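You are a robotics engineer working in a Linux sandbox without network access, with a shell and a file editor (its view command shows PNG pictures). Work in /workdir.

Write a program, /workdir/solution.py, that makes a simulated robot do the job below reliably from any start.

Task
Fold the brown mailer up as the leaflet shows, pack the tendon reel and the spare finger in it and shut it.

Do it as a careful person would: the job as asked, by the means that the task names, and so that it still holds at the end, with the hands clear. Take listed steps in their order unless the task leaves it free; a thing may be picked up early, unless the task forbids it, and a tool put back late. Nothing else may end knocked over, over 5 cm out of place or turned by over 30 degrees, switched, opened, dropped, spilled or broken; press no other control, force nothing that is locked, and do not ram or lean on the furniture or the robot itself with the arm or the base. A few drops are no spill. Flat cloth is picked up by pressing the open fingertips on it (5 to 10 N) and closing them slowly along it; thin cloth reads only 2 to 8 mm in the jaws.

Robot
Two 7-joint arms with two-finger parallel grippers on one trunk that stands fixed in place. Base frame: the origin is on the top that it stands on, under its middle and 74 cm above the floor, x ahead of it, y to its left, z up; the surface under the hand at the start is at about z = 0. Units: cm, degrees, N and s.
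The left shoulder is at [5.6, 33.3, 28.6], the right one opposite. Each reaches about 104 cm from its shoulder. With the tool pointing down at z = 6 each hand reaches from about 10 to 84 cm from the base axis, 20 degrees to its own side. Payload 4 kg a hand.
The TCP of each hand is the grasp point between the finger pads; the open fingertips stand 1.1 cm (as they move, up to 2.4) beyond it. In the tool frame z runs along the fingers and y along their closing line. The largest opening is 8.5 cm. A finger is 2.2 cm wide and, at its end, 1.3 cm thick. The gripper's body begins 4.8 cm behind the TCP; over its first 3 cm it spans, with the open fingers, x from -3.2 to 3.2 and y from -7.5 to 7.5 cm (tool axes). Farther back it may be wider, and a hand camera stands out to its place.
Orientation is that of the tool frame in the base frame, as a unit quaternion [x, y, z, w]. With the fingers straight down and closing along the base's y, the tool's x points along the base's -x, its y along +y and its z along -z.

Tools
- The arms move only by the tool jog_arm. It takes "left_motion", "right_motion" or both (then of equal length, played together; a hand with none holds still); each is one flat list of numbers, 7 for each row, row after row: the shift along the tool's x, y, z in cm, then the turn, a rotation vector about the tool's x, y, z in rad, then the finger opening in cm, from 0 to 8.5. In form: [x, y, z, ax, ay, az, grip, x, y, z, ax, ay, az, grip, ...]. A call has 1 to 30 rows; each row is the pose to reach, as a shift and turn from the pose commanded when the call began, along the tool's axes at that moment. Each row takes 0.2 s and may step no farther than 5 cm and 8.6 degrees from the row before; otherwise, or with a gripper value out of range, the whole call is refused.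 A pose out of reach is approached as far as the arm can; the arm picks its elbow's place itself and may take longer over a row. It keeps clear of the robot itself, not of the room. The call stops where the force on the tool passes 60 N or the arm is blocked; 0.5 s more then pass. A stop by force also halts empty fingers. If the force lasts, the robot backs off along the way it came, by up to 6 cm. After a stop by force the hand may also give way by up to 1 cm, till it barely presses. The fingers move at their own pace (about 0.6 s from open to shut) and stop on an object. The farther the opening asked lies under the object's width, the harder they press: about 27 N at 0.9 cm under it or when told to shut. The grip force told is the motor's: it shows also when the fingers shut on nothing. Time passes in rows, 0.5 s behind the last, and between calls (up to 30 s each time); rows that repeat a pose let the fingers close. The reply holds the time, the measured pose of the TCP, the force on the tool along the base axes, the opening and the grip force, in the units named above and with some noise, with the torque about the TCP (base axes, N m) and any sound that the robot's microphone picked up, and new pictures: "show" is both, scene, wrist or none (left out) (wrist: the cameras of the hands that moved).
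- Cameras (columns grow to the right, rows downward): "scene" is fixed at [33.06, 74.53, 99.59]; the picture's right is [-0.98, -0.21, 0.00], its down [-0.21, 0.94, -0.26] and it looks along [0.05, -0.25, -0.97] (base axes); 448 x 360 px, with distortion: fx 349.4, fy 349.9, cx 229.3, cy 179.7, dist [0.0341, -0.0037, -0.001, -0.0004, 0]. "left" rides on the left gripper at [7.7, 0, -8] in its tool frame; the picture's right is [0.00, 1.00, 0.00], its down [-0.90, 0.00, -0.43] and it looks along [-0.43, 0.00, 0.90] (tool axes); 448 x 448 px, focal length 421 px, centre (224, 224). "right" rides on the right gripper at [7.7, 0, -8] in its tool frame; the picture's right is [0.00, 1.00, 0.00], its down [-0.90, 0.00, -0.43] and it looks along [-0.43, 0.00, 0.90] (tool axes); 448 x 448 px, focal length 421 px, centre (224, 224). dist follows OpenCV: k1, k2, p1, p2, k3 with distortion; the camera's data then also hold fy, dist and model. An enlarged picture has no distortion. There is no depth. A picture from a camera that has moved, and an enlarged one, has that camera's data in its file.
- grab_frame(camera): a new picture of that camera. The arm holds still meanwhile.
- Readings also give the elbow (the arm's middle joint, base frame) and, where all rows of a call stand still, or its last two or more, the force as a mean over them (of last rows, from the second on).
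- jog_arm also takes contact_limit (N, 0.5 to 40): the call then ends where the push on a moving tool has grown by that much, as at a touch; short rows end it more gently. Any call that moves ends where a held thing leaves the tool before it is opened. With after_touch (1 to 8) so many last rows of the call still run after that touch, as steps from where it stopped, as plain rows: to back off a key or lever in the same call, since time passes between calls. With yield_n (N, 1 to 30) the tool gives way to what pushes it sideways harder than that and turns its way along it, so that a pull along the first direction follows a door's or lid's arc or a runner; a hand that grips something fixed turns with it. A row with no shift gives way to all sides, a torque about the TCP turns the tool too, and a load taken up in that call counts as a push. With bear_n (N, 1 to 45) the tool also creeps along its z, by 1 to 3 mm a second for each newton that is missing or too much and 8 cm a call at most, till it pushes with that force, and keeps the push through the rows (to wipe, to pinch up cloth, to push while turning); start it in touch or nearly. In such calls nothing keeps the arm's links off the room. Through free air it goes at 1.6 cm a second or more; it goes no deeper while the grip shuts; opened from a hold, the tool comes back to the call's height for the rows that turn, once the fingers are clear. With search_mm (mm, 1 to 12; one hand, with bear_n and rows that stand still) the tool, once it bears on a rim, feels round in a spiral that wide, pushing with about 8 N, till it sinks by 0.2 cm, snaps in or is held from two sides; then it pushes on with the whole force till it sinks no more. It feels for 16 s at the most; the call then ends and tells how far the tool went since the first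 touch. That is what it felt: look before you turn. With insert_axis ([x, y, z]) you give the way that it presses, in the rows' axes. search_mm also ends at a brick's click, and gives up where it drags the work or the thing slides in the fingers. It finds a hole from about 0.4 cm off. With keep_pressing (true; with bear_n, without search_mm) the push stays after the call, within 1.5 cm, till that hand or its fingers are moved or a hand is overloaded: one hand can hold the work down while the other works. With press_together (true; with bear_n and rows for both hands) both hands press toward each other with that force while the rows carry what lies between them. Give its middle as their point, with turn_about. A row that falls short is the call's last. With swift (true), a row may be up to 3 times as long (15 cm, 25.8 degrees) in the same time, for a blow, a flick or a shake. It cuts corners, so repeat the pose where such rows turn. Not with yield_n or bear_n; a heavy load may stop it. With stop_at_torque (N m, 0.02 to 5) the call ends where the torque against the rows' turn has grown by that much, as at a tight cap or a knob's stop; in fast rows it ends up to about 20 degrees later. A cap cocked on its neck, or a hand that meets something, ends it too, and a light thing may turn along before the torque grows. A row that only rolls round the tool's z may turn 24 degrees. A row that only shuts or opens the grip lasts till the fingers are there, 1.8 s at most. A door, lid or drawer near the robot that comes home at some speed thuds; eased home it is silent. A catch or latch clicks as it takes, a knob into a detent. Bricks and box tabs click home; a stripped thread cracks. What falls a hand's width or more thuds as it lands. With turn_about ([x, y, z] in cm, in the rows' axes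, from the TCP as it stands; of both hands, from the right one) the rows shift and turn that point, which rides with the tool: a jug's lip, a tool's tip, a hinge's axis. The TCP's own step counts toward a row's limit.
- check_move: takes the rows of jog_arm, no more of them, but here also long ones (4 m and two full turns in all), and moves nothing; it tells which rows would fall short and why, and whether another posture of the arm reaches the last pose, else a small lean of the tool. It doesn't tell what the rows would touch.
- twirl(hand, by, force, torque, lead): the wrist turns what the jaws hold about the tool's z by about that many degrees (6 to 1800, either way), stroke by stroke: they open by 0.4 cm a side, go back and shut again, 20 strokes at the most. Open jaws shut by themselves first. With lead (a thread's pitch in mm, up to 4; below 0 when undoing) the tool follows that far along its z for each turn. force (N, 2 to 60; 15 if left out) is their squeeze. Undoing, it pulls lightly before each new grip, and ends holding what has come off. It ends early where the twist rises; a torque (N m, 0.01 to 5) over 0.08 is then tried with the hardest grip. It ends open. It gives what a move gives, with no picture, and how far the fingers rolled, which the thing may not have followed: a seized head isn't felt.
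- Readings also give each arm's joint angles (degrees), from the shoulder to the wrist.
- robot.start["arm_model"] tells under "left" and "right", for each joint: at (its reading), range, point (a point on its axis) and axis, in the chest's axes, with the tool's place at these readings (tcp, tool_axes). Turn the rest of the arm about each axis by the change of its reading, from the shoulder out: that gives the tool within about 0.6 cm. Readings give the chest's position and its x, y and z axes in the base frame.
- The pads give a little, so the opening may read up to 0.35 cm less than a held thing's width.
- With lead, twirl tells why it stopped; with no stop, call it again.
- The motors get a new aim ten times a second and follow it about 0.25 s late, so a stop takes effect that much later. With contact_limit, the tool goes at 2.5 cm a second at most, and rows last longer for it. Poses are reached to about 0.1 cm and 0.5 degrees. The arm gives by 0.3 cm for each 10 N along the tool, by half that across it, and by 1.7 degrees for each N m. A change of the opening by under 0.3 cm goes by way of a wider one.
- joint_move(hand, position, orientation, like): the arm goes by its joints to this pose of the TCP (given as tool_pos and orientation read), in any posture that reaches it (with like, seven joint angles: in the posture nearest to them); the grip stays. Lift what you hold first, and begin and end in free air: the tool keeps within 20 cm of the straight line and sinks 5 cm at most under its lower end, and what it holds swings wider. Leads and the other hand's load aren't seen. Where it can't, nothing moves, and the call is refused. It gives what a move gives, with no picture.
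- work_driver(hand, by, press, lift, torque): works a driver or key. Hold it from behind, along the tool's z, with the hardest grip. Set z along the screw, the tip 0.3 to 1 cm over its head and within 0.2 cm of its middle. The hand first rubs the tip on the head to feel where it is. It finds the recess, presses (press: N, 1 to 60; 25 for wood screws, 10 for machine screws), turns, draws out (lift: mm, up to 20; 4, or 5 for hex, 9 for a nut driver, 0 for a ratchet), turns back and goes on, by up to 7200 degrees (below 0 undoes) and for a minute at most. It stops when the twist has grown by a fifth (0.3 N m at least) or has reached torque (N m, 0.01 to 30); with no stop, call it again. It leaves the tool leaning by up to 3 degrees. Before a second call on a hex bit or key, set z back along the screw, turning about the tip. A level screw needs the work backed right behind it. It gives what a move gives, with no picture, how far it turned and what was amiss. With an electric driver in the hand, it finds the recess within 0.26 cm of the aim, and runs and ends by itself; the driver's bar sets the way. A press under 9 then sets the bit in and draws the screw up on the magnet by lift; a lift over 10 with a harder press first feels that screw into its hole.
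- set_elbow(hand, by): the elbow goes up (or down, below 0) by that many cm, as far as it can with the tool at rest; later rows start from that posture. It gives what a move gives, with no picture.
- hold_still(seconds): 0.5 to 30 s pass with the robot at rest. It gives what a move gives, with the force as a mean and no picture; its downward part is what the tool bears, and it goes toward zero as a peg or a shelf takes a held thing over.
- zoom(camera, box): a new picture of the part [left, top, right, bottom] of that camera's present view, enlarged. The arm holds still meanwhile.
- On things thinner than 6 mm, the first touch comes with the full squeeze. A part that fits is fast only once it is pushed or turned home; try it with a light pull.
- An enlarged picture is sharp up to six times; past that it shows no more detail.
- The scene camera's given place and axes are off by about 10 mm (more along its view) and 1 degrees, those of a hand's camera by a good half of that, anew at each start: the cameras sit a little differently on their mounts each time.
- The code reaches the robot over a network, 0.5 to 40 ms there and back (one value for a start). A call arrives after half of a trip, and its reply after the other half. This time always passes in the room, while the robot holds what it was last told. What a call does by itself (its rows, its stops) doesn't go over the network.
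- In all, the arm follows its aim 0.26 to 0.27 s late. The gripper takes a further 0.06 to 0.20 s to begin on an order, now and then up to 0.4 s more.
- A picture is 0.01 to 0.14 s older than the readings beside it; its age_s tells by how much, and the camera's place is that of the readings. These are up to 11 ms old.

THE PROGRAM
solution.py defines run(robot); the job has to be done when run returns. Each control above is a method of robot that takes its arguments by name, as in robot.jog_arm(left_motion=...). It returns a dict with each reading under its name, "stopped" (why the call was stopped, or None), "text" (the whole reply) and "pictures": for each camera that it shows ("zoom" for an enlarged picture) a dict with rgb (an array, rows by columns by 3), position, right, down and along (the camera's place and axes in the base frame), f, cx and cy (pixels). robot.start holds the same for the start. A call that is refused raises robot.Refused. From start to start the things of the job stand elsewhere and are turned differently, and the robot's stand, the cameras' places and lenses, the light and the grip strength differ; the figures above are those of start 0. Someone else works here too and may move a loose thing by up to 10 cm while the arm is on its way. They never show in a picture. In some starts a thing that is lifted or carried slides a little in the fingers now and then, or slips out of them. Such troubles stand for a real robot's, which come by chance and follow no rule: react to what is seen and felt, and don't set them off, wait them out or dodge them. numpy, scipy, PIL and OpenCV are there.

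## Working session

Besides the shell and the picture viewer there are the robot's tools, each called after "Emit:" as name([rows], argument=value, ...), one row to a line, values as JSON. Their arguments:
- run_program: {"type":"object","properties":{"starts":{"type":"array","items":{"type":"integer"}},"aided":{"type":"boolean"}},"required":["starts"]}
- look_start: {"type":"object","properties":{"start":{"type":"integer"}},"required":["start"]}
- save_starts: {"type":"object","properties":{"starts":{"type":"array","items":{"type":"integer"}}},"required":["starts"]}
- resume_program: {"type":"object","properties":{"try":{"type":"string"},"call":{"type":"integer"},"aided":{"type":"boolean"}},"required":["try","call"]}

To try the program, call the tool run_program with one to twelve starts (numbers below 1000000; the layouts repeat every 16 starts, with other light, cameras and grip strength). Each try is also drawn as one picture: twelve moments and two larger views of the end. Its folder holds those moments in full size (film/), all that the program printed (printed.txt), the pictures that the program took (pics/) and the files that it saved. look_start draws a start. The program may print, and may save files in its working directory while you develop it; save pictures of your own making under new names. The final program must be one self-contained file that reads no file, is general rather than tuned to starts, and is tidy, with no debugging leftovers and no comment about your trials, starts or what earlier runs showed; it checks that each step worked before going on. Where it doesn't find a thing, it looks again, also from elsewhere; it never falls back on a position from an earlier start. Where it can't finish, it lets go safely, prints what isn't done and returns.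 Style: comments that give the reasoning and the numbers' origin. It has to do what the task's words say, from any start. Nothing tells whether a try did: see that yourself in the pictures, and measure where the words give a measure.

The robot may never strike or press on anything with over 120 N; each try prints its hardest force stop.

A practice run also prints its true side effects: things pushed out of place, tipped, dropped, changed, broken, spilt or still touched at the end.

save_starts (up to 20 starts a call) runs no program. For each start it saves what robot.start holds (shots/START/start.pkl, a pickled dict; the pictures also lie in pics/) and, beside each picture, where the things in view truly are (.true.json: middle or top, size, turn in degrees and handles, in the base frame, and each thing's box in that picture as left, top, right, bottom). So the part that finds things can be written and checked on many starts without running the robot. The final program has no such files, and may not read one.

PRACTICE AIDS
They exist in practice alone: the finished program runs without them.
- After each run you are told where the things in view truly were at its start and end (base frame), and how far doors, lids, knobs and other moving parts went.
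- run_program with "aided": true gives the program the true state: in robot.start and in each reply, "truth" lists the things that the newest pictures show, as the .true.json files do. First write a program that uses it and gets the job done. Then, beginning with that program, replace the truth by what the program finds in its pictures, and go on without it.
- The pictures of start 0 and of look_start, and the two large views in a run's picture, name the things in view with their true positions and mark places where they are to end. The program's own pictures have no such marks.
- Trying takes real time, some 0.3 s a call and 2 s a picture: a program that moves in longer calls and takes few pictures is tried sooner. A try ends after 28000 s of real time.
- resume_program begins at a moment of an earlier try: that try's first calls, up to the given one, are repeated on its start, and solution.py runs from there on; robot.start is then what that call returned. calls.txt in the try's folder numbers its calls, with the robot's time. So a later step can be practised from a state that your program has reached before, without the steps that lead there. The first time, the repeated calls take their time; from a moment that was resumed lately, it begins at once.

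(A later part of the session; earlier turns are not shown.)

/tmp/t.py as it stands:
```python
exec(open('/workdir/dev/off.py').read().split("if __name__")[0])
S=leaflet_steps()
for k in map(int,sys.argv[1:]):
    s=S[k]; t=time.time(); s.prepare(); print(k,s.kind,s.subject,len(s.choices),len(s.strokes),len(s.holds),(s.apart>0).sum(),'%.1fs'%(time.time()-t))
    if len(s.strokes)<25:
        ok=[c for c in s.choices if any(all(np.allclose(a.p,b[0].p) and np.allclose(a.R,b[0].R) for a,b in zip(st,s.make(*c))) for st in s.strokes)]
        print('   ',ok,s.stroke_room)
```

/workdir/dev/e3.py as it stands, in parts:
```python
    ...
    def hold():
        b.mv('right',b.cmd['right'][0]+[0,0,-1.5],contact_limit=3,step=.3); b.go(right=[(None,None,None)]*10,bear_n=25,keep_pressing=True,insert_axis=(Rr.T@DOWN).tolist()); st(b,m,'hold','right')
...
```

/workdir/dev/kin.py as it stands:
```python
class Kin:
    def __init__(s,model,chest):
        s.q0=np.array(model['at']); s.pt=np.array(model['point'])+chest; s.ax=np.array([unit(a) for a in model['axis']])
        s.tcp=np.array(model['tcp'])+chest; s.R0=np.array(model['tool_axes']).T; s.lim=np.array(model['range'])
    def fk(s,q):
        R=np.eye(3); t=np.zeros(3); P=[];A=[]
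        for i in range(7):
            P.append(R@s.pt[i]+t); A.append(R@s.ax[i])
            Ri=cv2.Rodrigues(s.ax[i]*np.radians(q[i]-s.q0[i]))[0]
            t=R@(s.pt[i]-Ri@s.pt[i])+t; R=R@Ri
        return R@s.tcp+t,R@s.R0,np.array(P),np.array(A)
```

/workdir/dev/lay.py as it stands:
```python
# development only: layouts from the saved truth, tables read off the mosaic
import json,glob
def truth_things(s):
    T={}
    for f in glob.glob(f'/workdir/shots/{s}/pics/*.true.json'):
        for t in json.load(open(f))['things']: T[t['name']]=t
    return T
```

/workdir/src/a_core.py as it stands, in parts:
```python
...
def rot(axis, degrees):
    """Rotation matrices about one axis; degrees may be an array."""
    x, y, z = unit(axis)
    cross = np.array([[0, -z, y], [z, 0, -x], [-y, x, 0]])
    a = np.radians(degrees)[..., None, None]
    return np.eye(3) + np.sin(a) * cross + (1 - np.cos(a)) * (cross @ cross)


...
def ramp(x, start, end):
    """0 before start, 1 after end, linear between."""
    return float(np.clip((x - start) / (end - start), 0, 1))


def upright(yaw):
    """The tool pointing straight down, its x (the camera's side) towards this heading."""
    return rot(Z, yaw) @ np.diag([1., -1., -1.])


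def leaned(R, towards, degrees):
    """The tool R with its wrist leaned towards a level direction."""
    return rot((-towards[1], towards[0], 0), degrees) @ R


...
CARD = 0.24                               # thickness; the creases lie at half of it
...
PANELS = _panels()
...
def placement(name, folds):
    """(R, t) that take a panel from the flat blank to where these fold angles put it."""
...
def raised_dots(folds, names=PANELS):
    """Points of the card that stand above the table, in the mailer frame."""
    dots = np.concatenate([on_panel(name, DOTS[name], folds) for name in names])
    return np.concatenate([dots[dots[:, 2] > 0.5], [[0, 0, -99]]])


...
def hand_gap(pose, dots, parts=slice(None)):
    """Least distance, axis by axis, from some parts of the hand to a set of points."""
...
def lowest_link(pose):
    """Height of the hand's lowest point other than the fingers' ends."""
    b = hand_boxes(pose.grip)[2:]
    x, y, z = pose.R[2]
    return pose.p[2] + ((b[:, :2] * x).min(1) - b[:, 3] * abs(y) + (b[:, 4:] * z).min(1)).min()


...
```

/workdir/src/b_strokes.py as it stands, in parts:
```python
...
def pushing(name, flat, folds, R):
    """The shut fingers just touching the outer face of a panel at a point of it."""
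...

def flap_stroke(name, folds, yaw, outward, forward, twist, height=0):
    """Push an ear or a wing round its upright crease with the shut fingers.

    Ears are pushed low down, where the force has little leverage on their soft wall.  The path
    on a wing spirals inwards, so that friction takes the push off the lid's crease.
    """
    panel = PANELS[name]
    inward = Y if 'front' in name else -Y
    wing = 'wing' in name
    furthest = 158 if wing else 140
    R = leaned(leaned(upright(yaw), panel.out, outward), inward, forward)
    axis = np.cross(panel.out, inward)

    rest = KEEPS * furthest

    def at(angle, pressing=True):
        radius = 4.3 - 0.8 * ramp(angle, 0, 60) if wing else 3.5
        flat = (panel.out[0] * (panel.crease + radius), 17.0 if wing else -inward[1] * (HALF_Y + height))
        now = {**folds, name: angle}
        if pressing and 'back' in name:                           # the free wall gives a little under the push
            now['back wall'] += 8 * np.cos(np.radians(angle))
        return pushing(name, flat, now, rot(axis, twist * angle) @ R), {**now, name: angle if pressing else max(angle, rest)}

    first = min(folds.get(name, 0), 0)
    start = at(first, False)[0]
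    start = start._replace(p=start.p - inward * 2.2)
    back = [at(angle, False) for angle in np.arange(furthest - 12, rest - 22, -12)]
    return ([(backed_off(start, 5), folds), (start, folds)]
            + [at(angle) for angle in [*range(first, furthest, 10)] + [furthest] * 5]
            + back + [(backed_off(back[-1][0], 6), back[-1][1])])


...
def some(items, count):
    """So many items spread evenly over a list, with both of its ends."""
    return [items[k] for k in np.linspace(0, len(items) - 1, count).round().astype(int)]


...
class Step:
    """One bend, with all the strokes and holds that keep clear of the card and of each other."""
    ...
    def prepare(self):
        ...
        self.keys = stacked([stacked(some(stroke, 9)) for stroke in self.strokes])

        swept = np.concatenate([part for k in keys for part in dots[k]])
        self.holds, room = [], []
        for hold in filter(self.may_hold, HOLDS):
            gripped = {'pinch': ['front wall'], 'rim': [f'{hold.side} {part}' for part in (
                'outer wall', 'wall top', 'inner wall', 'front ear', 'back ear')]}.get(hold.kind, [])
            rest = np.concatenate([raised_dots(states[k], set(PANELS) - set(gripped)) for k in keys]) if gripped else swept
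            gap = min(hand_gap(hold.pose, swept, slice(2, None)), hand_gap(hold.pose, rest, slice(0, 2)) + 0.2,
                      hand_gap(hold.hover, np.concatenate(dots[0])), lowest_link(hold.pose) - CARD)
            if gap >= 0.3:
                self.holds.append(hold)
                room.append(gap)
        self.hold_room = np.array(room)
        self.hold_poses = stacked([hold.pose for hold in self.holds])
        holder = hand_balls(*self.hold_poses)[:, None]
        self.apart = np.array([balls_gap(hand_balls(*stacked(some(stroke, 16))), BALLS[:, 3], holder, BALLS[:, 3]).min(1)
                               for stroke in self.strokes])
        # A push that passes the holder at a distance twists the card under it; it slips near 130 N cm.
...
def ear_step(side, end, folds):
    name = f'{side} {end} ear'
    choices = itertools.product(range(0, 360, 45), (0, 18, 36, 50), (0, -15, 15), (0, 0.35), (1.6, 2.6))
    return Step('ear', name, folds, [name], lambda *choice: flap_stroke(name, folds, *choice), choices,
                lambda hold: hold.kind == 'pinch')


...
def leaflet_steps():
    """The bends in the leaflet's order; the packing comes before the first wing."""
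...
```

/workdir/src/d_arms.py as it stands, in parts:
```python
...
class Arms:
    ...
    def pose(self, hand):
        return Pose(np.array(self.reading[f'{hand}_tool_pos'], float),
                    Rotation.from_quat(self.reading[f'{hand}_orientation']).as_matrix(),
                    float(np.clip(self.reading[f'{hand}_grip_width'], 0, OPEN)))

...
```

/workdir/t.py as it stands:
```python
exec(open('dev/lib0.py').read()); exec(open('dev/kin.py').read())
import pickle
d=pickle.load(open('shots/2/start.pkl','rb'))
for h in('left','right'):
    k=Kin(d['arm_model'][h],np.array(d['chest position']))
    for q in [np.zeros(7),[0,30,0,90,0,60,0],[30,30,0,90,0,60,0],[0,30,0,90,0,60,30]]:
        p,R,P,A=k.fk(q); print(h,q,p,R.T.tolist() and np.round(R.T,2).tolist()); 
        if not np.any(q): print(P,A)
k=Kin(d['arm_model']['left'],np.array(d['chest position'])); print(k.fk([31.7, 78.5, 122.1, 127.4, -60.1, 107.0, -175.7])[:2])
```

```bash
cd /workdir; python - <<'E'
s=open('src/b_strokes.py').read()
s=s.replace("""            gap = min(hand_gap(hold.pose, swept, slice(2, None)), hand_gap(hold.pose, rest, slice(0, 2)) + 0.2,
                      hand_gap(hold.hover, np.concatenate(dots[0])), lowest_link(hold.pose) - CARD)
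""","""            gap = min(hand_gap(hold.pose._replace(grip=hold.hover.grip), swept, slice(2, None)), hand_gap(hold.pose, rest) + 0.2,
                      hand_gap(hold.hover, np.concatenate(dots[0])), lowest_link(hold.pose) - CARD)
""")
open('src/b_strokes.py','w').write(s)
E
cat > dev/diag.py <<'E'
exec(open('/workdir/dev/off.py').read().split("if __name__")[0])
import collections
def why(s,show=12):
    states=[f for _,f in s.make(*s.choices[0])]; keys=sorted({0,1,*some(range(2,len(states)),14)})
    D={k:{n:raised_dots(states[k],[n]) for n in PANELS} for k in keys}; res=[]
    for c in s.choices:
        st=[p for p,_ in s.make(*c)]; worst=(9,)
        for k in keys:
            worst=min(worst,(lowest_link(st[k])-CARD,k,'table',0))
            for n,d in D[k].items():
                if len(d)<2: continue
                t=n in s.touched; g=hand_gap(st[k],d,slice(2,None) if t else slice(None))+.6*t
                if g<worst[0]: worst=(g,k,n,int(np.argmin([hand_gap(st[k],d,slice(i,i+1)) if i>1 or not t else 9 for i in range(12)])))
        res.append((round(float(worst[0]),2),*worst[1:],c))
    res.sort(reverse=True); print(len(states),'rows; ok',sum(r[0]>=.3 for r in res),'of',len(res))
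    for r in res[:show]: print('  ',r)
    print(collections.Counter((r[2],r[3],r[1]) for r in res if -1.2<r[0]<.3).most_common(10))
if __name__=='__main__': why(leaflet_steps()[int(sys.argv[1])],int(sys.argv[2]) if len(sys.argv)>2 else 12)
E
python dev/diag.py 5 25
```

```text
34 rows; ok 1 of 384
   (0.44, 16, 'right front ear', 5, (135, 50, 15, 0, 2.6))
   (0.24, 26, 'table', 0, (315, 50, 0, 0.35, 2.6))
   (0.24, 26, 'table', 0, (135, 50, 0, 0.35, 2.6))
   (0.21, 21, 'right front ear', 5, (180, 50, -15, 0, 1.6))
   (0.15, 2, 'right lid wing', 6, (0, 36, -15, 0.35, 2.6))
   (0.13, 26, 'front wall', 5, (0, 36, -15, 0.35, 1.6))
   (0.13, 14, 'table', 0, (315, 50, 0, 0, 2.6))
   (0.13, 14, 'table', 0, (135, 50, 0, 0, 2.6))
   (0.06, 16, 'right front ear', 5, (180, 50, -15, 0.35, 2.6))
   (-0.02, 26, 'front wall', 6, (315, 50, 15, 0.35, 2.6))
   (-0.02, 26, 'front wall', 6, (135, 50, 15, 0.35, 2.6))
   (-0.06, 14, 'table', 0, (315, 50, 15, 0, 2.6))
   (-0.08, 2, 'right lid wing', 6, (315, 36, 15, 0.35, 1.6))
   (-0.08, 2, 'right lid wing', 6, (135, 36, 15, 0.35, 1.6))
   (-0.17, 21, 'right front ear', 7, (225, 50, -15, 0.35, 2.6))
   (-0.17, 21, 'right front ear', 7, (45, 50, -15, 0.35, 2.6))
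   (-0.18, 16, 'right front ear', 5, (135, 50, 15, 0, 1.6))
   (-0.19, 1, 'right lid wing', 6, (315, 36, 15, 0.35, 2.6))
   (-0.19, 1, 'right lid wing', 6, (135, 36, 15, 0.35, 2.6))
   (-0.21, 21, 'right lid wing', 7, (180, 50, -15, 0, 2.6))
   (-0.27, 14, 'table', 0, (0, 50, -15, 0.35, 2.6))
   (-0.29, 2, 'right lid wing', 6, (180, 36, 0, 0.35, 2.6))
   (-0.29, 2, 'right lid wing', 6, (0, 36, 0, 0.35, 2.6))
   (-0.36, 1, 'right lid wing', 6, (315, 36, 15, 0, 2.6))
   (-0.36, 1, 'right lid wing', 6, (135, 36, 15, 0, 2.6))
[(('right lid wing', 6, 1), 32), (('right lid wing', 6, 2), 27), (('right lid wing', 7, 1), 19), (('table', 0, 26), 16), (('table', 0, 14), 13), (('right lid wing', 7, 2), 13), (('right front ear', 7, 21), 10), (('right lid wing', 5, 12), 10), (('right lid wing', 5, 26), 8), (('table', 0, 28), 6)]
```

```bash
cd /workdir; python - <<'E'
s=open('src/b_strokes.py').read()
s=s.replace("def flap_stroke(name, folds, yaw, outward, forward, twist, height=0):","def flap_stroke(name, folds, yaw, outward, forward, twist, height=0, rising=0):")
s=s.replace("furthest = 158 if wing else 140","furthest = 158 if wing else 130")
s=s.replace("""    R = leaned(leaned(upright(yaw), panel.out, outward), inward, forward)
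    axis = np.cross(panel.out, inward)

    rest""","""    axis = np.cross(panel.out, inward)
    rest""")
s=s.replace("""        return pushing(name, flat, now, rot(axis, twist * angle) @ R), {""","""        R = leaned(upright(yaw + axis[2] * twist * angle), panel.out, outward - rising * ramp(angle, 10, 110))
        return pushing(name, flat, now, leaned(R, inward, forward)), {""")
s=s.replace("start = start._replace(p=start.p - inward * 2.2)","start = start._replace(p=start.p - placement(name, folds)[0][:, 2] * 1.8)")
open('src/b_strokes.py','w').write(s)
E
cat > /tmp/t5.py <<'E'
exec(open('/workdir/dev/diag.py').read().split("if __name__=='__main__': why")[0])
s=leaflet_steps()[5]; r=np.random.default_rng(0)
def gap(c,floor=-9):
    st=s.make(*c); g=9
    for k in keys:
        p=st[k][0]; g=min(g,hand_gap(p,D[k][0],slice(2,None))+.6,hand_gap(p,D[k][1]),lowest_link(p)-CARD)
        if g<floor: break
    return g
states=[f for _,f in s.make(*s.choices[0])]; keys=sorted({0,1,*some(range(2,len(states)),18)})
D={k:(raised_dots(states[k],s.touched),raised_dots(states[k],[n for n in PANELS if n not in s.touched])) for k in keys}
C=[(r.integers(0,24)*15,r.integers(6,12)*5,r.integers(-4,5)*5,r.choice([-.4,-.2,0,.2,.4]),r.choice([1.8,2.6,3.4]),r.choice([0,15,30,45])) for _ in range(5000)]
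G=np.array([gap(c,.2) for c in C]); print((G>.3).mean())
for i in np.argsort(-G)[:45]: print('%.2f'%G[i],[float(x) for x in C[i]],end=' | ')
E
time python /tmp/t5.py
```

```text
0.0066
1.12 [195.0, 55.0, -15.0, 0.2, 2.6, 0.0] | 0.79 [225.0, 50.0, -20.0, 0.4, 2.6, 0.0] | 0.78 [195.0, 55.0, -10.0, 0.4, 3.4, 0.0] | 0.61 [180.0, 50.0, -5.0, 0.4, 2.6, 30.0] | 0.56 [180.0, 55.0, 5.0, 0.4, 3.4, 30.0] | 0.53 [150.0, 55.0, 5.0, 0.4, 2.6, 45.0] | 0.53 [195.0, 50.0, 5.0, 0.4, 2.6, 0.0] | 0.51 [180.0, 55.0, 5.0, 0.4, 2.6, 30.0] | 0.47 [210.0, 55.0, -15.0, 0.4, 2.6, 15.0] | 0.47 [165.0, 50.0, 5.0, 0.2, 1.8, 30.0] | 0.45 [210.0, 55.0, -5.0, 0.4, 2.6, 15.0] | 0.45 [150.0, 55.0, 10.0, 0.4, 2.6, 15.0] | 0.43 [150.0, 55.0, 20.0, 0.4, 2.6, 30.0] | 0.42 [150.0, 55.0, 5.0, 0.2, 2.6, 45.0] | 0.42 [150.0, 55.0, 10.0, 0.2, 1.8, 30.0] | 0.42 [180.0, 55.0, -10.0, 0.2, 3.4, 15.0] | 0.42 [225.0, 45.0, -20.0, 0.4, 1.8, 0.0] | 0.41 [180.0, 45.0, 0.0, 0.4, 1.8, 30.0] | 0.40 [150.0, 55.0, 0.0, 0.0, 2.6, 0.0] | 0.39 [195.0, 45.0, -5.0, 0.4, 2.6, 0.0] | 0.39 [165.0, 50.0, -15.0, 0.0, 3.4, 0.0] | 0.38 [15.0, 50.0, 5.0, 0.4, 2.6, 30.0] | 0.36 [165.0, 55.0, 15.0, 0.4, 3.4, 45.0] | 0.36 [165.0, 55.0, 15.0, 0.4, 3.4, 15.0] | 0.36 [165.0, 55.0, 15.0, 0.4, 3.4, 0.0] | 0.35 [180.0, 50.0, -5.0, 0.2, 2.6, 0.0] | 0.34 [180.0, 45.0, 0.0, 0.4, 1.8, 45.0] | 0.33 [195.0, 50.0, 0.0, 0.4, 1.8, 15.0] | 0.33 [135.0, 55.0, 20.0, 0.4, 3.4, 15.0] | 0.33 [150.0, 50.0, 0.0, 0.0, 1.8, 0.0] | 0.33 [150.0, 55.0, 15.0, 0.0, 3.4, 45.0] | 0.33 [150.0, 55.0, 15.0, 0.0, 3.4, 45.0] | 0.31 [195.0, 55.0, -15.0, 0.4, 1.8, 15.0] | 0.30 [150.0, 50.0, -15.0, 0.0, 3.4, 0.0] | 0.29 [330.0, 55.0, 10.0, 0.2, 3.4, 15.0] | 0.28 [30.0, 45.0, -10.0, 0.4, 1.8, 0.0] | 0.28 [120.0, 55.0, 20.0, 0.2, 2.6, 15.0] | 0.28 [135.0, 55.0, 10.0, 0.2, 2.6, 30.0]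 | 0.26 [225.0, 55.0, -5.0, 0.4, 3.4, 0.0] | 0.26 [315.0, 50.0, -15.0, 0.4, 3.4, 15.0] | 0.25 [135.0, 55.0, 15.0, 0.4, 1.8, 30.0] | 0.25 [180.0, 45.0, 0.0, 0.2, 1.8, 0.0] | 0.25 [195.0, 50.0, -20.0, 0.4, 3.4, 0.0] | 0.24 [150.0, 55.0, 15.0, 0.4, 3.4, 15.0] | 0.24 [15.0, 40.0, -5.0, 0.4, 1.8, 0.0] | 
real	1m8.708s
user	1m7.801s
sys	0m0.167s
```

```bash
cd /workdir; python - <<'E'
s=open('src/b_strokes.py').read()
s=s.replace("radius = 4.3 - 0.8 * ramp(angle, 0, 60) if wing else 3.5","radius = 4.3 - 0.8 * ramp(angle, 0, 60) if wing else 4.2 - 0.8 * ramp(angle, 10, 70)")
s=s.replace("""    choices = itertools.product(range(0, 360, 45), (0, 18, 36, 50), (0, -15, 15), (0, 0.35), (1.6, 2.6))
    return Step('ear', name, folds, [name], lambda""","""    if end == 'front':
        touched, choices = [name], itertools.product(range(0, 360, 45), (0, 18, 36), (0, -15, 15), (0, 0.35), [2.4])
    else:                                                         # the hand has to reach in under the wing
        touched = [name, 'lid', f'{side} lid wing']
        choices = itertools.product(range(0, 360, 30), (36, 44, 52), (0, -15, 15), (0.15, 0.4), [2.3], (0, 28))
    return Step('ear', name, folds, touched, lambda""")
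open('src/b_strokes.py','w').write(s)
E
python /tmp/t.py 3 4 5 6 7 8 9 10 | cut -c1-200; python dev/diag.py 5 16
```

```text
3 ear left back ear 432 32 36 612 7.3s
4 ear left front ear 144 26 28 388 3.2s
5 ear right back ear 432 32 34 548 7.2s
6 ear right front ear 144 26 26 336 3.2s
7 side right 20 12 22 134 1.4s
    [(-2.4, -90, 0), (-2.4, -90, -12), (-2.4, -90, 12), (-2.4, 90, 0), (-2.4, 90, -12), (-2.4, 90, 12), (2.4, -90, 0), (2.4, -90, -12), (2.4, -90, 12), (2.4, 90, 0), (2.4, 90, -12), (2.4, 90, 12)] [0.
8 roll right 30 27 16 211 1.6s
9 side left 20 12 18 90 1.4s
    [(-2.4, -90, 0), (-2.4, -90, -12), (-2.4, -90, 12), (-2.4, 90, 0), (-2.4, 90, -12), (-2.4, 90, 12), (2.4, -90, 0), (2.4, -90, -12), (2.4, -90, 12), (2.4, 90, 0), (2.4, 90, -12), (2.4, 90, 12)] [0.
10 roll left 30 27 12 121 1.7s
33 rows; ok 32 of 432
   (0.99, 25, 'table', 0, (180, 44, 0, 0.4, 2.3, 0))
   (0.99, 25, 'table', 0, (0, 44, 0, 0.4, 2.3, 0))
   (0.88, 25, 'back wall', 2, (180, 44, -15, 0.15, 2.3, 0))
   (0.88, 25, 'back wall', 2, (0, 44, -15, 0.15, 2.3, 0))
   (0.85, 20, 'back wall', 2, (150, 52, 0, 0.15, 2.3, 28))
   (0.84, 20, 'back wall', 2, (210, 44, -15, 0.4, 2.3, 0))
   (0.84, 20, 'back wall', 2, (180, 52, 0, 0.4, 2.3, 28))
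   (0.75, 25, 'right back ear', 2, (180, 44, 0, 0.4, 2.3, 28))
   (0.75, 25, 'right back ear', 2, (0, 44, 0, 0.4, 2.3, 28))
   (0.72, 1, 'right lid wing', 6, (0, 36, -15, 0.4, 2.3, 0))
   (0.72, 1, 'right back ear', 2, (150, 52, 15, 0.4, 2.3, 28))
   (0.71, 20, 'right lid wing', 7, (210, 36, -15, 0.4, 2.3, 0))
   (0.71, 20, 'right lid wing', 7, (30, 36, -15, 0.4, 2.3, 0))
   (0.67, 11, 'table', 0, (30, 44, -15, 0.4, 2.3, 0))
   (0.66, 1, 'right lid wing', 6, (330, 44, 0, 0.15, 2.3, 28))
   (0.66, 1, 'right lid wing', 6, (330, 44, 0, 0.15, 2.3, 0))
[(('right lid wing', 6, 1), 81), (('table', 0, 7), 35), (('right lid wing', 7, 1), 31), (('table', 0, 14), 23), (('right front ear', 5, 20), 19), (('right lid wing', 7, 25), 16), (('table', 0, 11), 15), (('table', 0, 25), 14), (('right front ear', 5, 25), 12), (('table', 0, 1), 11)]
```

```bash
cd /workdir && ls && cat dev/m1.py && cat rs && cat build && wc -l src/*.py dev/*.py
```

```text
__pycache__
build
dev
geo.py
mk
ortho.py
pics
rs
runs
sheet
shots
solution.py
src
start0
t.py
tab.py
v
def run(robot):
    job,k0=resumed(robot,LAYOUT) if STATE else (aided_job(robot),0); steps=leaflet_steps()
    job.folds=steps[k0].before
    for k in range(k0,LAST):
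        step=steps[k]
        job.eyes.chunk=CHUNK.get(k,99)
        job.eyes.pics=True
        job.bend(step,steps[k:11] if k<11 else steps[k:]); job.eyes.report(step.subject); save(job,k+1)
        if step.subject in TRUTH and TRUTH[step.subject]['now']<50: return
CHUNK={2:5}; LAST=7
#!/bin/sh
# ./rs runs/033_start2 k main.py : build main with the state saved before step k; prints the call to resume from
python - "$1" "$2" <<'EOP'
import sys,base64,pickle
b=open(f'{sys.argv[1]}/state{sys.argv[2]}.pkl','rb').read(); print('resume',sys.argv[1].split('/')[-1],'call',pickle.loads(b)['call'])
open('/workdir/dev/state.py','w').write(f'STATE={base64.b64encode(b)!r}\nLAYOUT={int(sys.argv[1].split("start")[1].split("_")[0])%16}\n')
EOP
shift; shift; ./build dev/state.py "$@"
#!/bin/sh
# ./build main.py : src parts + development stand-ins + a main
cat src/[a-d]_*.py src/g_*.py dev/tables.py dev/aid.py "$@" > solution.py; python -m py_compile solution.py
   289 src/a_core.py
   473 src/b_strokes.py
   289 src/c_plan.py
    89 src/d_arms.py
   274 src/g_job.py
    79 dev/aid.py
    18 dev/diag.py
    19 dev/e1.py
    19 dev/e2.py
    35 dev/e3.py
    12 dev/e4.py
    23 dev/e5.py
    16 dev/e6.py
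    20 dev/gm.py
    11 dev/kin.py
     7 dev/lay.py
   122 dev/lib0.py
    10 dev/m1.py
    12 dev/m2.py
    27 dev/m3.py
    24 dev/m4.py
    24 dev/m5.py
     5 dev/m6.py
    23 dev/off.py
    13 dev/rect.py
     2 dev/state.py
    10 dev/tables.py
  1945 total
```

```bash
cd /workdir && cat src/a_core.py
```

```text
"""Fold the brown mailer as its leaflet shows, pack the reel and the spare finger, and shut it.

One hand holds the card while the other bends one crease at a time.  Every bend is a stroke
written in the mailer's own frame; a small planner picks the hand, its lean and the hold, and
slides the card to a better place on the table when nothing fits where it lies.
Units: cm, degrees, N, s.
"""
import functools
import itertools
from collections import namedtuple

import cv2
import numpy as np
from scipy import ndimage, optimize, sparse
from scipy.sparse.csgraph import dijkstra
from scipy.spatial.transform import Rotation

X, Y, Z = np.eye(3)
HANDS = ('left', 'right')
OTHER = {'left': 'right', 'right': 'left'}
SIGN = {'left': -1, 'right': 1}          # of the mailer's sides, along its own X


class Trouble(Exception):
    """A step cannot be done or did not work."""


# ---------------------------------------------------------------------------- small geometry

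def norm(v):
    return np.sqrt((np.asarray(v) ** 2).sum(-1))


def unit(v):
    return np.asarray(v, float) / norm(v)[..., None]


def rot(axis, degrees):
    """Rotation matrices about one axis; degrees may be an array."""
    x, y, z = unit(axis)
    cross = np.array([[0, -z, y], [z, 0, -x], [-y, x, 0]])
    a = np.radians(degrees)[..., None, None]
    return np.eye(3) + np.sin(a) * cross + (1 - np.cos(a)) * (cross @ cross)


def apply(R, v):
    return (R @ np.asarray(v, float)[..., None])[..., 0]


def rotvec(R):
    return Rotation.from_matrix(R).as_rotvec()


def wrap(degrees):
    return (np.asarray(degrees) + 180) % 360 - 180


def heading(v):
    return np.degrees(np.arctan2(v[..., 1], v[..., 0]))


def ramp(x, start, end):
    """0 before start, 1 after end, linear between."""
    return float(np.clip((x - start) / (end - start), 0, 1))


def upright(yaw):
    """The tool pointing straight down, its x (the camera's side) towards this heading."""
    return rot(Z, yaw) @ np.diag([1., -1., -1.])


def leaned(R, towards, degrees):
    """The tool R with its wrist leaned towards a level direction."""
    return rot((-towards[1], towards[0], 0), degrees) @ R


def lean_of(R):
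    return np.degrees(np.arccos(np.clip(-R[..., 2, 2], -1, 1)))


def to_world(site, points):
    """Mailer frame to base frame; a site is the mailer's (x, y, yaw)."""
    return np.asarray(points, float) @ rot(Z, site[2]).T + [site[0], site[1], 0]


# ---------------------------------------------------------------------------- the card
# Mailer frame: origin under the middle of the base, +Y towards the lid, +X to its right.
# The outline and the creases were measured in rectified close-ups of the flat blank.

CARD = 0.24                               # thickness; the creases lie at half of it
HALF_X, HALF_Y, HEIGHT = 8.7, 5.1, 6.05   # creases round the base, and the walls' height
LID, TUCK, WING_X, EAR_X = 10.0, 5.5, 7.75, 8.4
SIDE_END = 21.25                          # free edge of an inner wall in the flat blank
Panel = namedtuple('Panel', 'parent crease out outline')   # out: from the crease, when flat


def _panels():
    def both(half):
        return np.array(half + [(-x, y) for x, y in half[::-1]])

    panels = {
        'base': Panel(None, 0, Y, both([(8.7, -5.1), (8.7, 5.1)])),
        'front wall': Panel('base', 5.1, -Y, both([(8.4, -11.15), (8.4, -5.1)])),
        'back wall': Panel('base', 5.1, Y, both([(8.4, 5.1), (8.4, 11.15)])),
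        'lid': Panel('back wall', 11.15, Y, both([(7.75, 11.15), (7.75, 21.15)])),
        'tuck flap': Panel('lid', 21.15, Y, both([(7.3, 21.15), (7.3, 24.4), (6.65, 26.0), (5.0, 26.65)])),
    }
    ear = np.array([(8.4, 5.4), (13.15, 5.4), (13.15, 9.4), (10.7, 10.9), (8.4, 11.0)])
    wing = np.array([(7.75, 11.4), (8.6, 11.5), (10.7, 12.9), (13.0, 15.6), (13.0, 18.8), (7.75, 20.6)])
    for side, s in SIGN.items():
        for name, parent, crease, outline in (
                ('front ear', 'front wall', EAR_X, ear * [1, -1]),
                ('back ear', 'back wall', EAR_X, ear),
                ('lid wing', 'lid', WING_X, wing),
                ('outer wall', 'base', 8.7, [(8.7, -5.2), (14.75, -5.2), (14.75, 5.2), (8.7, 5.2)]),
                ('wall top', f'{side} outer wall', 14.75, [(14.75, -4.9), (15.35, -4.9), (15.35, 4.9), (14.75, 4.9)]),
                ('inner wall', f'{side} wall top', 15.35, [(15.35, -4.85), (21.25, -4.65), (21.25, 4.65), (15.35, 4.85)])):
            panels[f'{side} {name}'] = Panel(parent, crease, s * X, np.array(outline) * [s, 1])
    return panels


PANELS = _panels()


def along_outline(outline, spacing):
    """Points round a closed polygon, about so far apart."""
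    ends = np.roll(outline, -1, 0)
    return np.concatenate([np.linspace(a, b, int(np.ceil(norm(b - a) / spacing)), endpoint=False)
                           for a, b in zip(outline, ends)])


def within(outline, points, margin=0.):
    contour = outline.astype('f4')
    return np.array([cv2.pointPolygonTest(contour, (float(x), float(y)), True) > margin for x, y in points], bool)


def _dots(outline):
    """Rim and face of a panel as points, closer together than the hand's thinnest link (1.3)."""
    low, high = outline.min(0), outline.max(0)
    grid = np.mgrid[low[0]:high[0]:1.1, low[1]:high[1]:1.1].reshape(2, -1).T
    return np.concatenate([along_outline(outline, 0.8), grid[within(outline, grid, 0.4)]])


DOTS = {name: _dots(panel.outline) for name, panel in PANELS.items()}


@functools.lru_cache(maxsize=4096)
def _hinge(name, degrees):
    out, crease = PANELS[name].out, PANELS[name].crease
    turn = rot(np.cross(out, Z), degrees)
    pivot = out * crease + Z * CARD / 2
    return turn, pivot - turn @ pivot


def placement(name, folds):
    """(R, t) that take a panel from the flat blank to where these fold angles put it."""
    R, t = np.eye(3), np.zeros(3)
    while name != 'base':
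        if folds.get(name):
            turn, shift = _hinge(name, float(folds[name]))
            R, t = turn @ R, turn @ t + shift
        name = PANELS[name].parent
    return R, t


def on_panel(name, flat, folds, level=CARD / 2):
    """Where points of the flat blank are; level 0 is the outer face and CARD the inner one."""
    R, t = placement(name, folds)
    flat = np.asarray(flat, float)
    return flat @ R[:, :2].T + R[:, 2] * level + t


def raised_dots(folds, names=PANELS):
    """Points of the card that stand above the table, in the mailer frame."""
    dots = np.concatenate([on_panel(name, DOTS[name], folds) for name in names])
    return np.concatenate([dots[dots[:, 2] > 0.5], [[0, 0, -99]]])


# ---------------------------------------------------------------------------- hand and arm
# Sizes in the tool frame, from side views of the gripper and from touching the table with it.

PAD_X, PAD_Y = 1.1, 0.72                  # half width and thickness of a fingertip
OPEN = 8.5
Pose = namedtuple('Pose', 'p R grip')


def tip_z(grip):
    """How far the fingertips stand beyond the TCP; they swing back as they open."""
    return np.interp(grip, [0, 2, 4, 6, 8.5], [2.4, 2.43, 2.25, 1.87, 1.09])


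@functools.lru_cache(maxsize=256)
def hand_boxes(grip):
    """The hand as boxes (x0, x1, |y|0, |y|1, z0, z1); the first two are the finger's end."""
    t, h = tip_z(grip), grip / 2
    return np.array([
        (-1.1, 1.1, h, h + 0.72, t - 3.7, t),                    # pad
        (-0.8, 0.8, h + 0.6, h + 1.4, t - 3.6, t - 0.55),        # back of the finger
        (-1.95, 1.95, h + 0.1, h + 1.7, t - 4.8, t - 3.3),       # its joint
        (-0.8, 0.8, h + 1.4, h + 3.1, t - 5.7, t - 4.1),         # its lever
        (-1.95, 1.95, h * 0.7, h + 1.3, -6.5, t - 4.6),          # inner link
        (-1.3, 1.3, 6.0, 7.45, -6.5, -2.9),                      # outer link: stays out when shut
        (-1.95, 1.95, -1, 2.8, -6.5, -4.8),                      # palm
        (-1.95, 1.95, -1, 7.0, -9.7, -6.3),
        (-5.3, 0, -1, 1.6, -12.5, -8.3),                         # plug
        (-4.0, 4.0, -1, 4.0, -31, -9.5),                         # body and wrist
        (4.0, 10.6, -1, 1.6, -13, -8.0),                         # hand camera
        (3.0, 8.4, -1, 4.9, -17.5, -13.8)])                      # the wrist's own camera housing


def hand_gap(pose, dots, parts=slice(None)):
    """Least distance, axis by axis, from some parts of the hand to a set of points."""
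    q = ((dots - pose.p) @ pose.R).astype('f4')
    q[:, 1] = abs(q[:, 1])
    q = q[(abs(q[:, 0] - 2.6) < 11) & (q[:, 1] < 10.5) & (q[:, 2] < 5.5)].T[:, :, None]
    if not q.size:
        return 3.
    b = hand_boxes(pose.grip)[parts].T.astype('f4')
    return min(3., float(np.maximum(b[0::2, None] - q, q - b[1::2, None]).max(0).min()))


def lowest_link(pose):
    """Height of the hand's lowest point other than the fingers' ends."""
    b = hand_boxes(pose.grip)[2:]
    x, y, z = pose.R[2]
    return pose.p[2] + ((b[:, :2] * x).min(1) - b[:, 3] * abs(y) + (b[:, 4:] * z).min(1)).min()


# The same hand as balls (x, y, z, radius) for the rougher tests against the room and the other arm.
BALLS = np.array([(0, s * y, z, r) for s in (1, -1)
                  for y, z, r in ((0.6, 1.0, 1.3), (1.2, -2.0, 2.2), (6.7, -4.0, 1.5), (5.8, -7.6, 2.4))]
                 + [(0, 0, -7, 3.4), (-0.6, 0, -11.5, 5.0), (8.5, 0, -10.2, 2.6), (6, 2.6, -15.6, 2.9),
                    (6, -2.6, -15.6, 2.9), (0, 0, -18, 4.5), (0, 0, -24.5, 4.9), (0, 0, -31, 6.0)])
BALL_SPREAD = np.zeros((len(BALLS), 3))
BALL_SPREAD[[0, 1, 4, 5], 1] = 0.5, 0.5, -0.5, -0.5             # the fingers' balls move with the opening
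LINK_RADII = np.array([5.3] * 10)
ARM_RADII = np.concatenate([BALLS[:, 3], LINK_RADII])

# The arm, from robot.start['arm_model']: shoulder, upper arm, forearm, wrist centre to TCP.
SHOULDER = {'left': np.array([6, 33, 28.58]), 'right': np.array([6, -33, 28.58])}
UPPER_ARM, FOREARM, WRIST = 42.08, 31.43, 30.95


def hand_balls(p, R, grip):
    local = BALLS[:, :3] + np.asarray(grip)[..., None, None] * BALL_SPREAD
    return p[..., None, :] + local @ np.swapaxes(R, -1, -2)


def posture(hand, p, R):
    """Elbow, wrist and ease of the arm with its elbow up, as the robot carries it.

    Ease is the least margin to a joint's limit, in cm or in steps of 3 to 5 degrees; it is
    negative where the pose should not be asked for.
    """
    axis = R[..., 2]
    wrist = p - WRIST * axis
    span = norm(wrist - SHOULDER[hand])
    towards = (wrist - SHOULDER[hand]) / span[..., None]
    level = norm(towards[..., :2]) + 1e-9
    cosine = np.clip((UPPER_ARM ** 2 + span ** 2 - FOREARM ** 2) / (2 * UPPER_ARM * span), -1, 1)
    up = (Z - towards * towards[..., 2:]) / level[..., None]
    elbow = SHOULDER[hand] + UPPER_ARM * (towards * cosine[..., None] + up * np.sqrt(1 - cosine ** 2)[..., None])
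    fore = np.einsum('...i,...ij->...j', unit(wrist - elbow), R)     # the forearm in tool axes
    bend = np.degrees(np.arccos(np.clip(fore[..., 2], -1, 1)))       # joint 6
    roll = heading(fore)                                             # joint 7
    sideways = (towards[..., 0] * axis[..., 1] - towards[..., 1] * axis[..., 0]) / level
    under = (unit(wrist - elbow) * up).sum(-1) * (axis * towards).sum(-1) \
        - (unit(wrist - elbow) * towards).sum(-1) * (axis * up).sum(-1)
    twist = np.degrees(np.arctan2(abs(sideways), under))             # joint 5
    ease = np.minimum.reduce([71.5 - span, span - 25.5, span * level - 12,
                              (113 - bend) / 3, (bend - 14) / 3, (160 - abs(roll)) / 4, (110 - twist) / 5,
                              (165 - abs(heading(towards))) / 5])
    return elbow, wrist, ease


def arm_balls(hand, p, R, grip, elbow=None):
    """Centres of the balls of hand, forearm and upper arm (ARM_RADII), and the arm's ease."""
    usual, wrist, ease = posture(hand, p, R)
    elbow = (usual if elbow is None else elbow)[..., None, :]
    fore = elbow + (wrist[..., None, :] - elbow) * np.linspace(0, 0.8, 5)[:, None]
    upper = SHOULDER[hand] + (elbow - SHOULDER[hand]) * np.linspace(0.17, 0.83, 5)[:, None]
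    return np.concatenate([hand_balls(p, R, grip), fore, upper], -2), ease


def balls_gap(a, a_radii, b, b_radii):
    """Least gap between two sets of balls; leading axes broadcast."""
    squared = (a ** 2).sum(-1)[..., :, None] + (b ** 2).sum(-1)[..., None, :] - 2 * a @ np.swapaxes(b, -1, -2)
    return (np.sqrt(np.maximum(squared, 0)) - a_radii[:, None] - b_radii).min((-1, -2))
```

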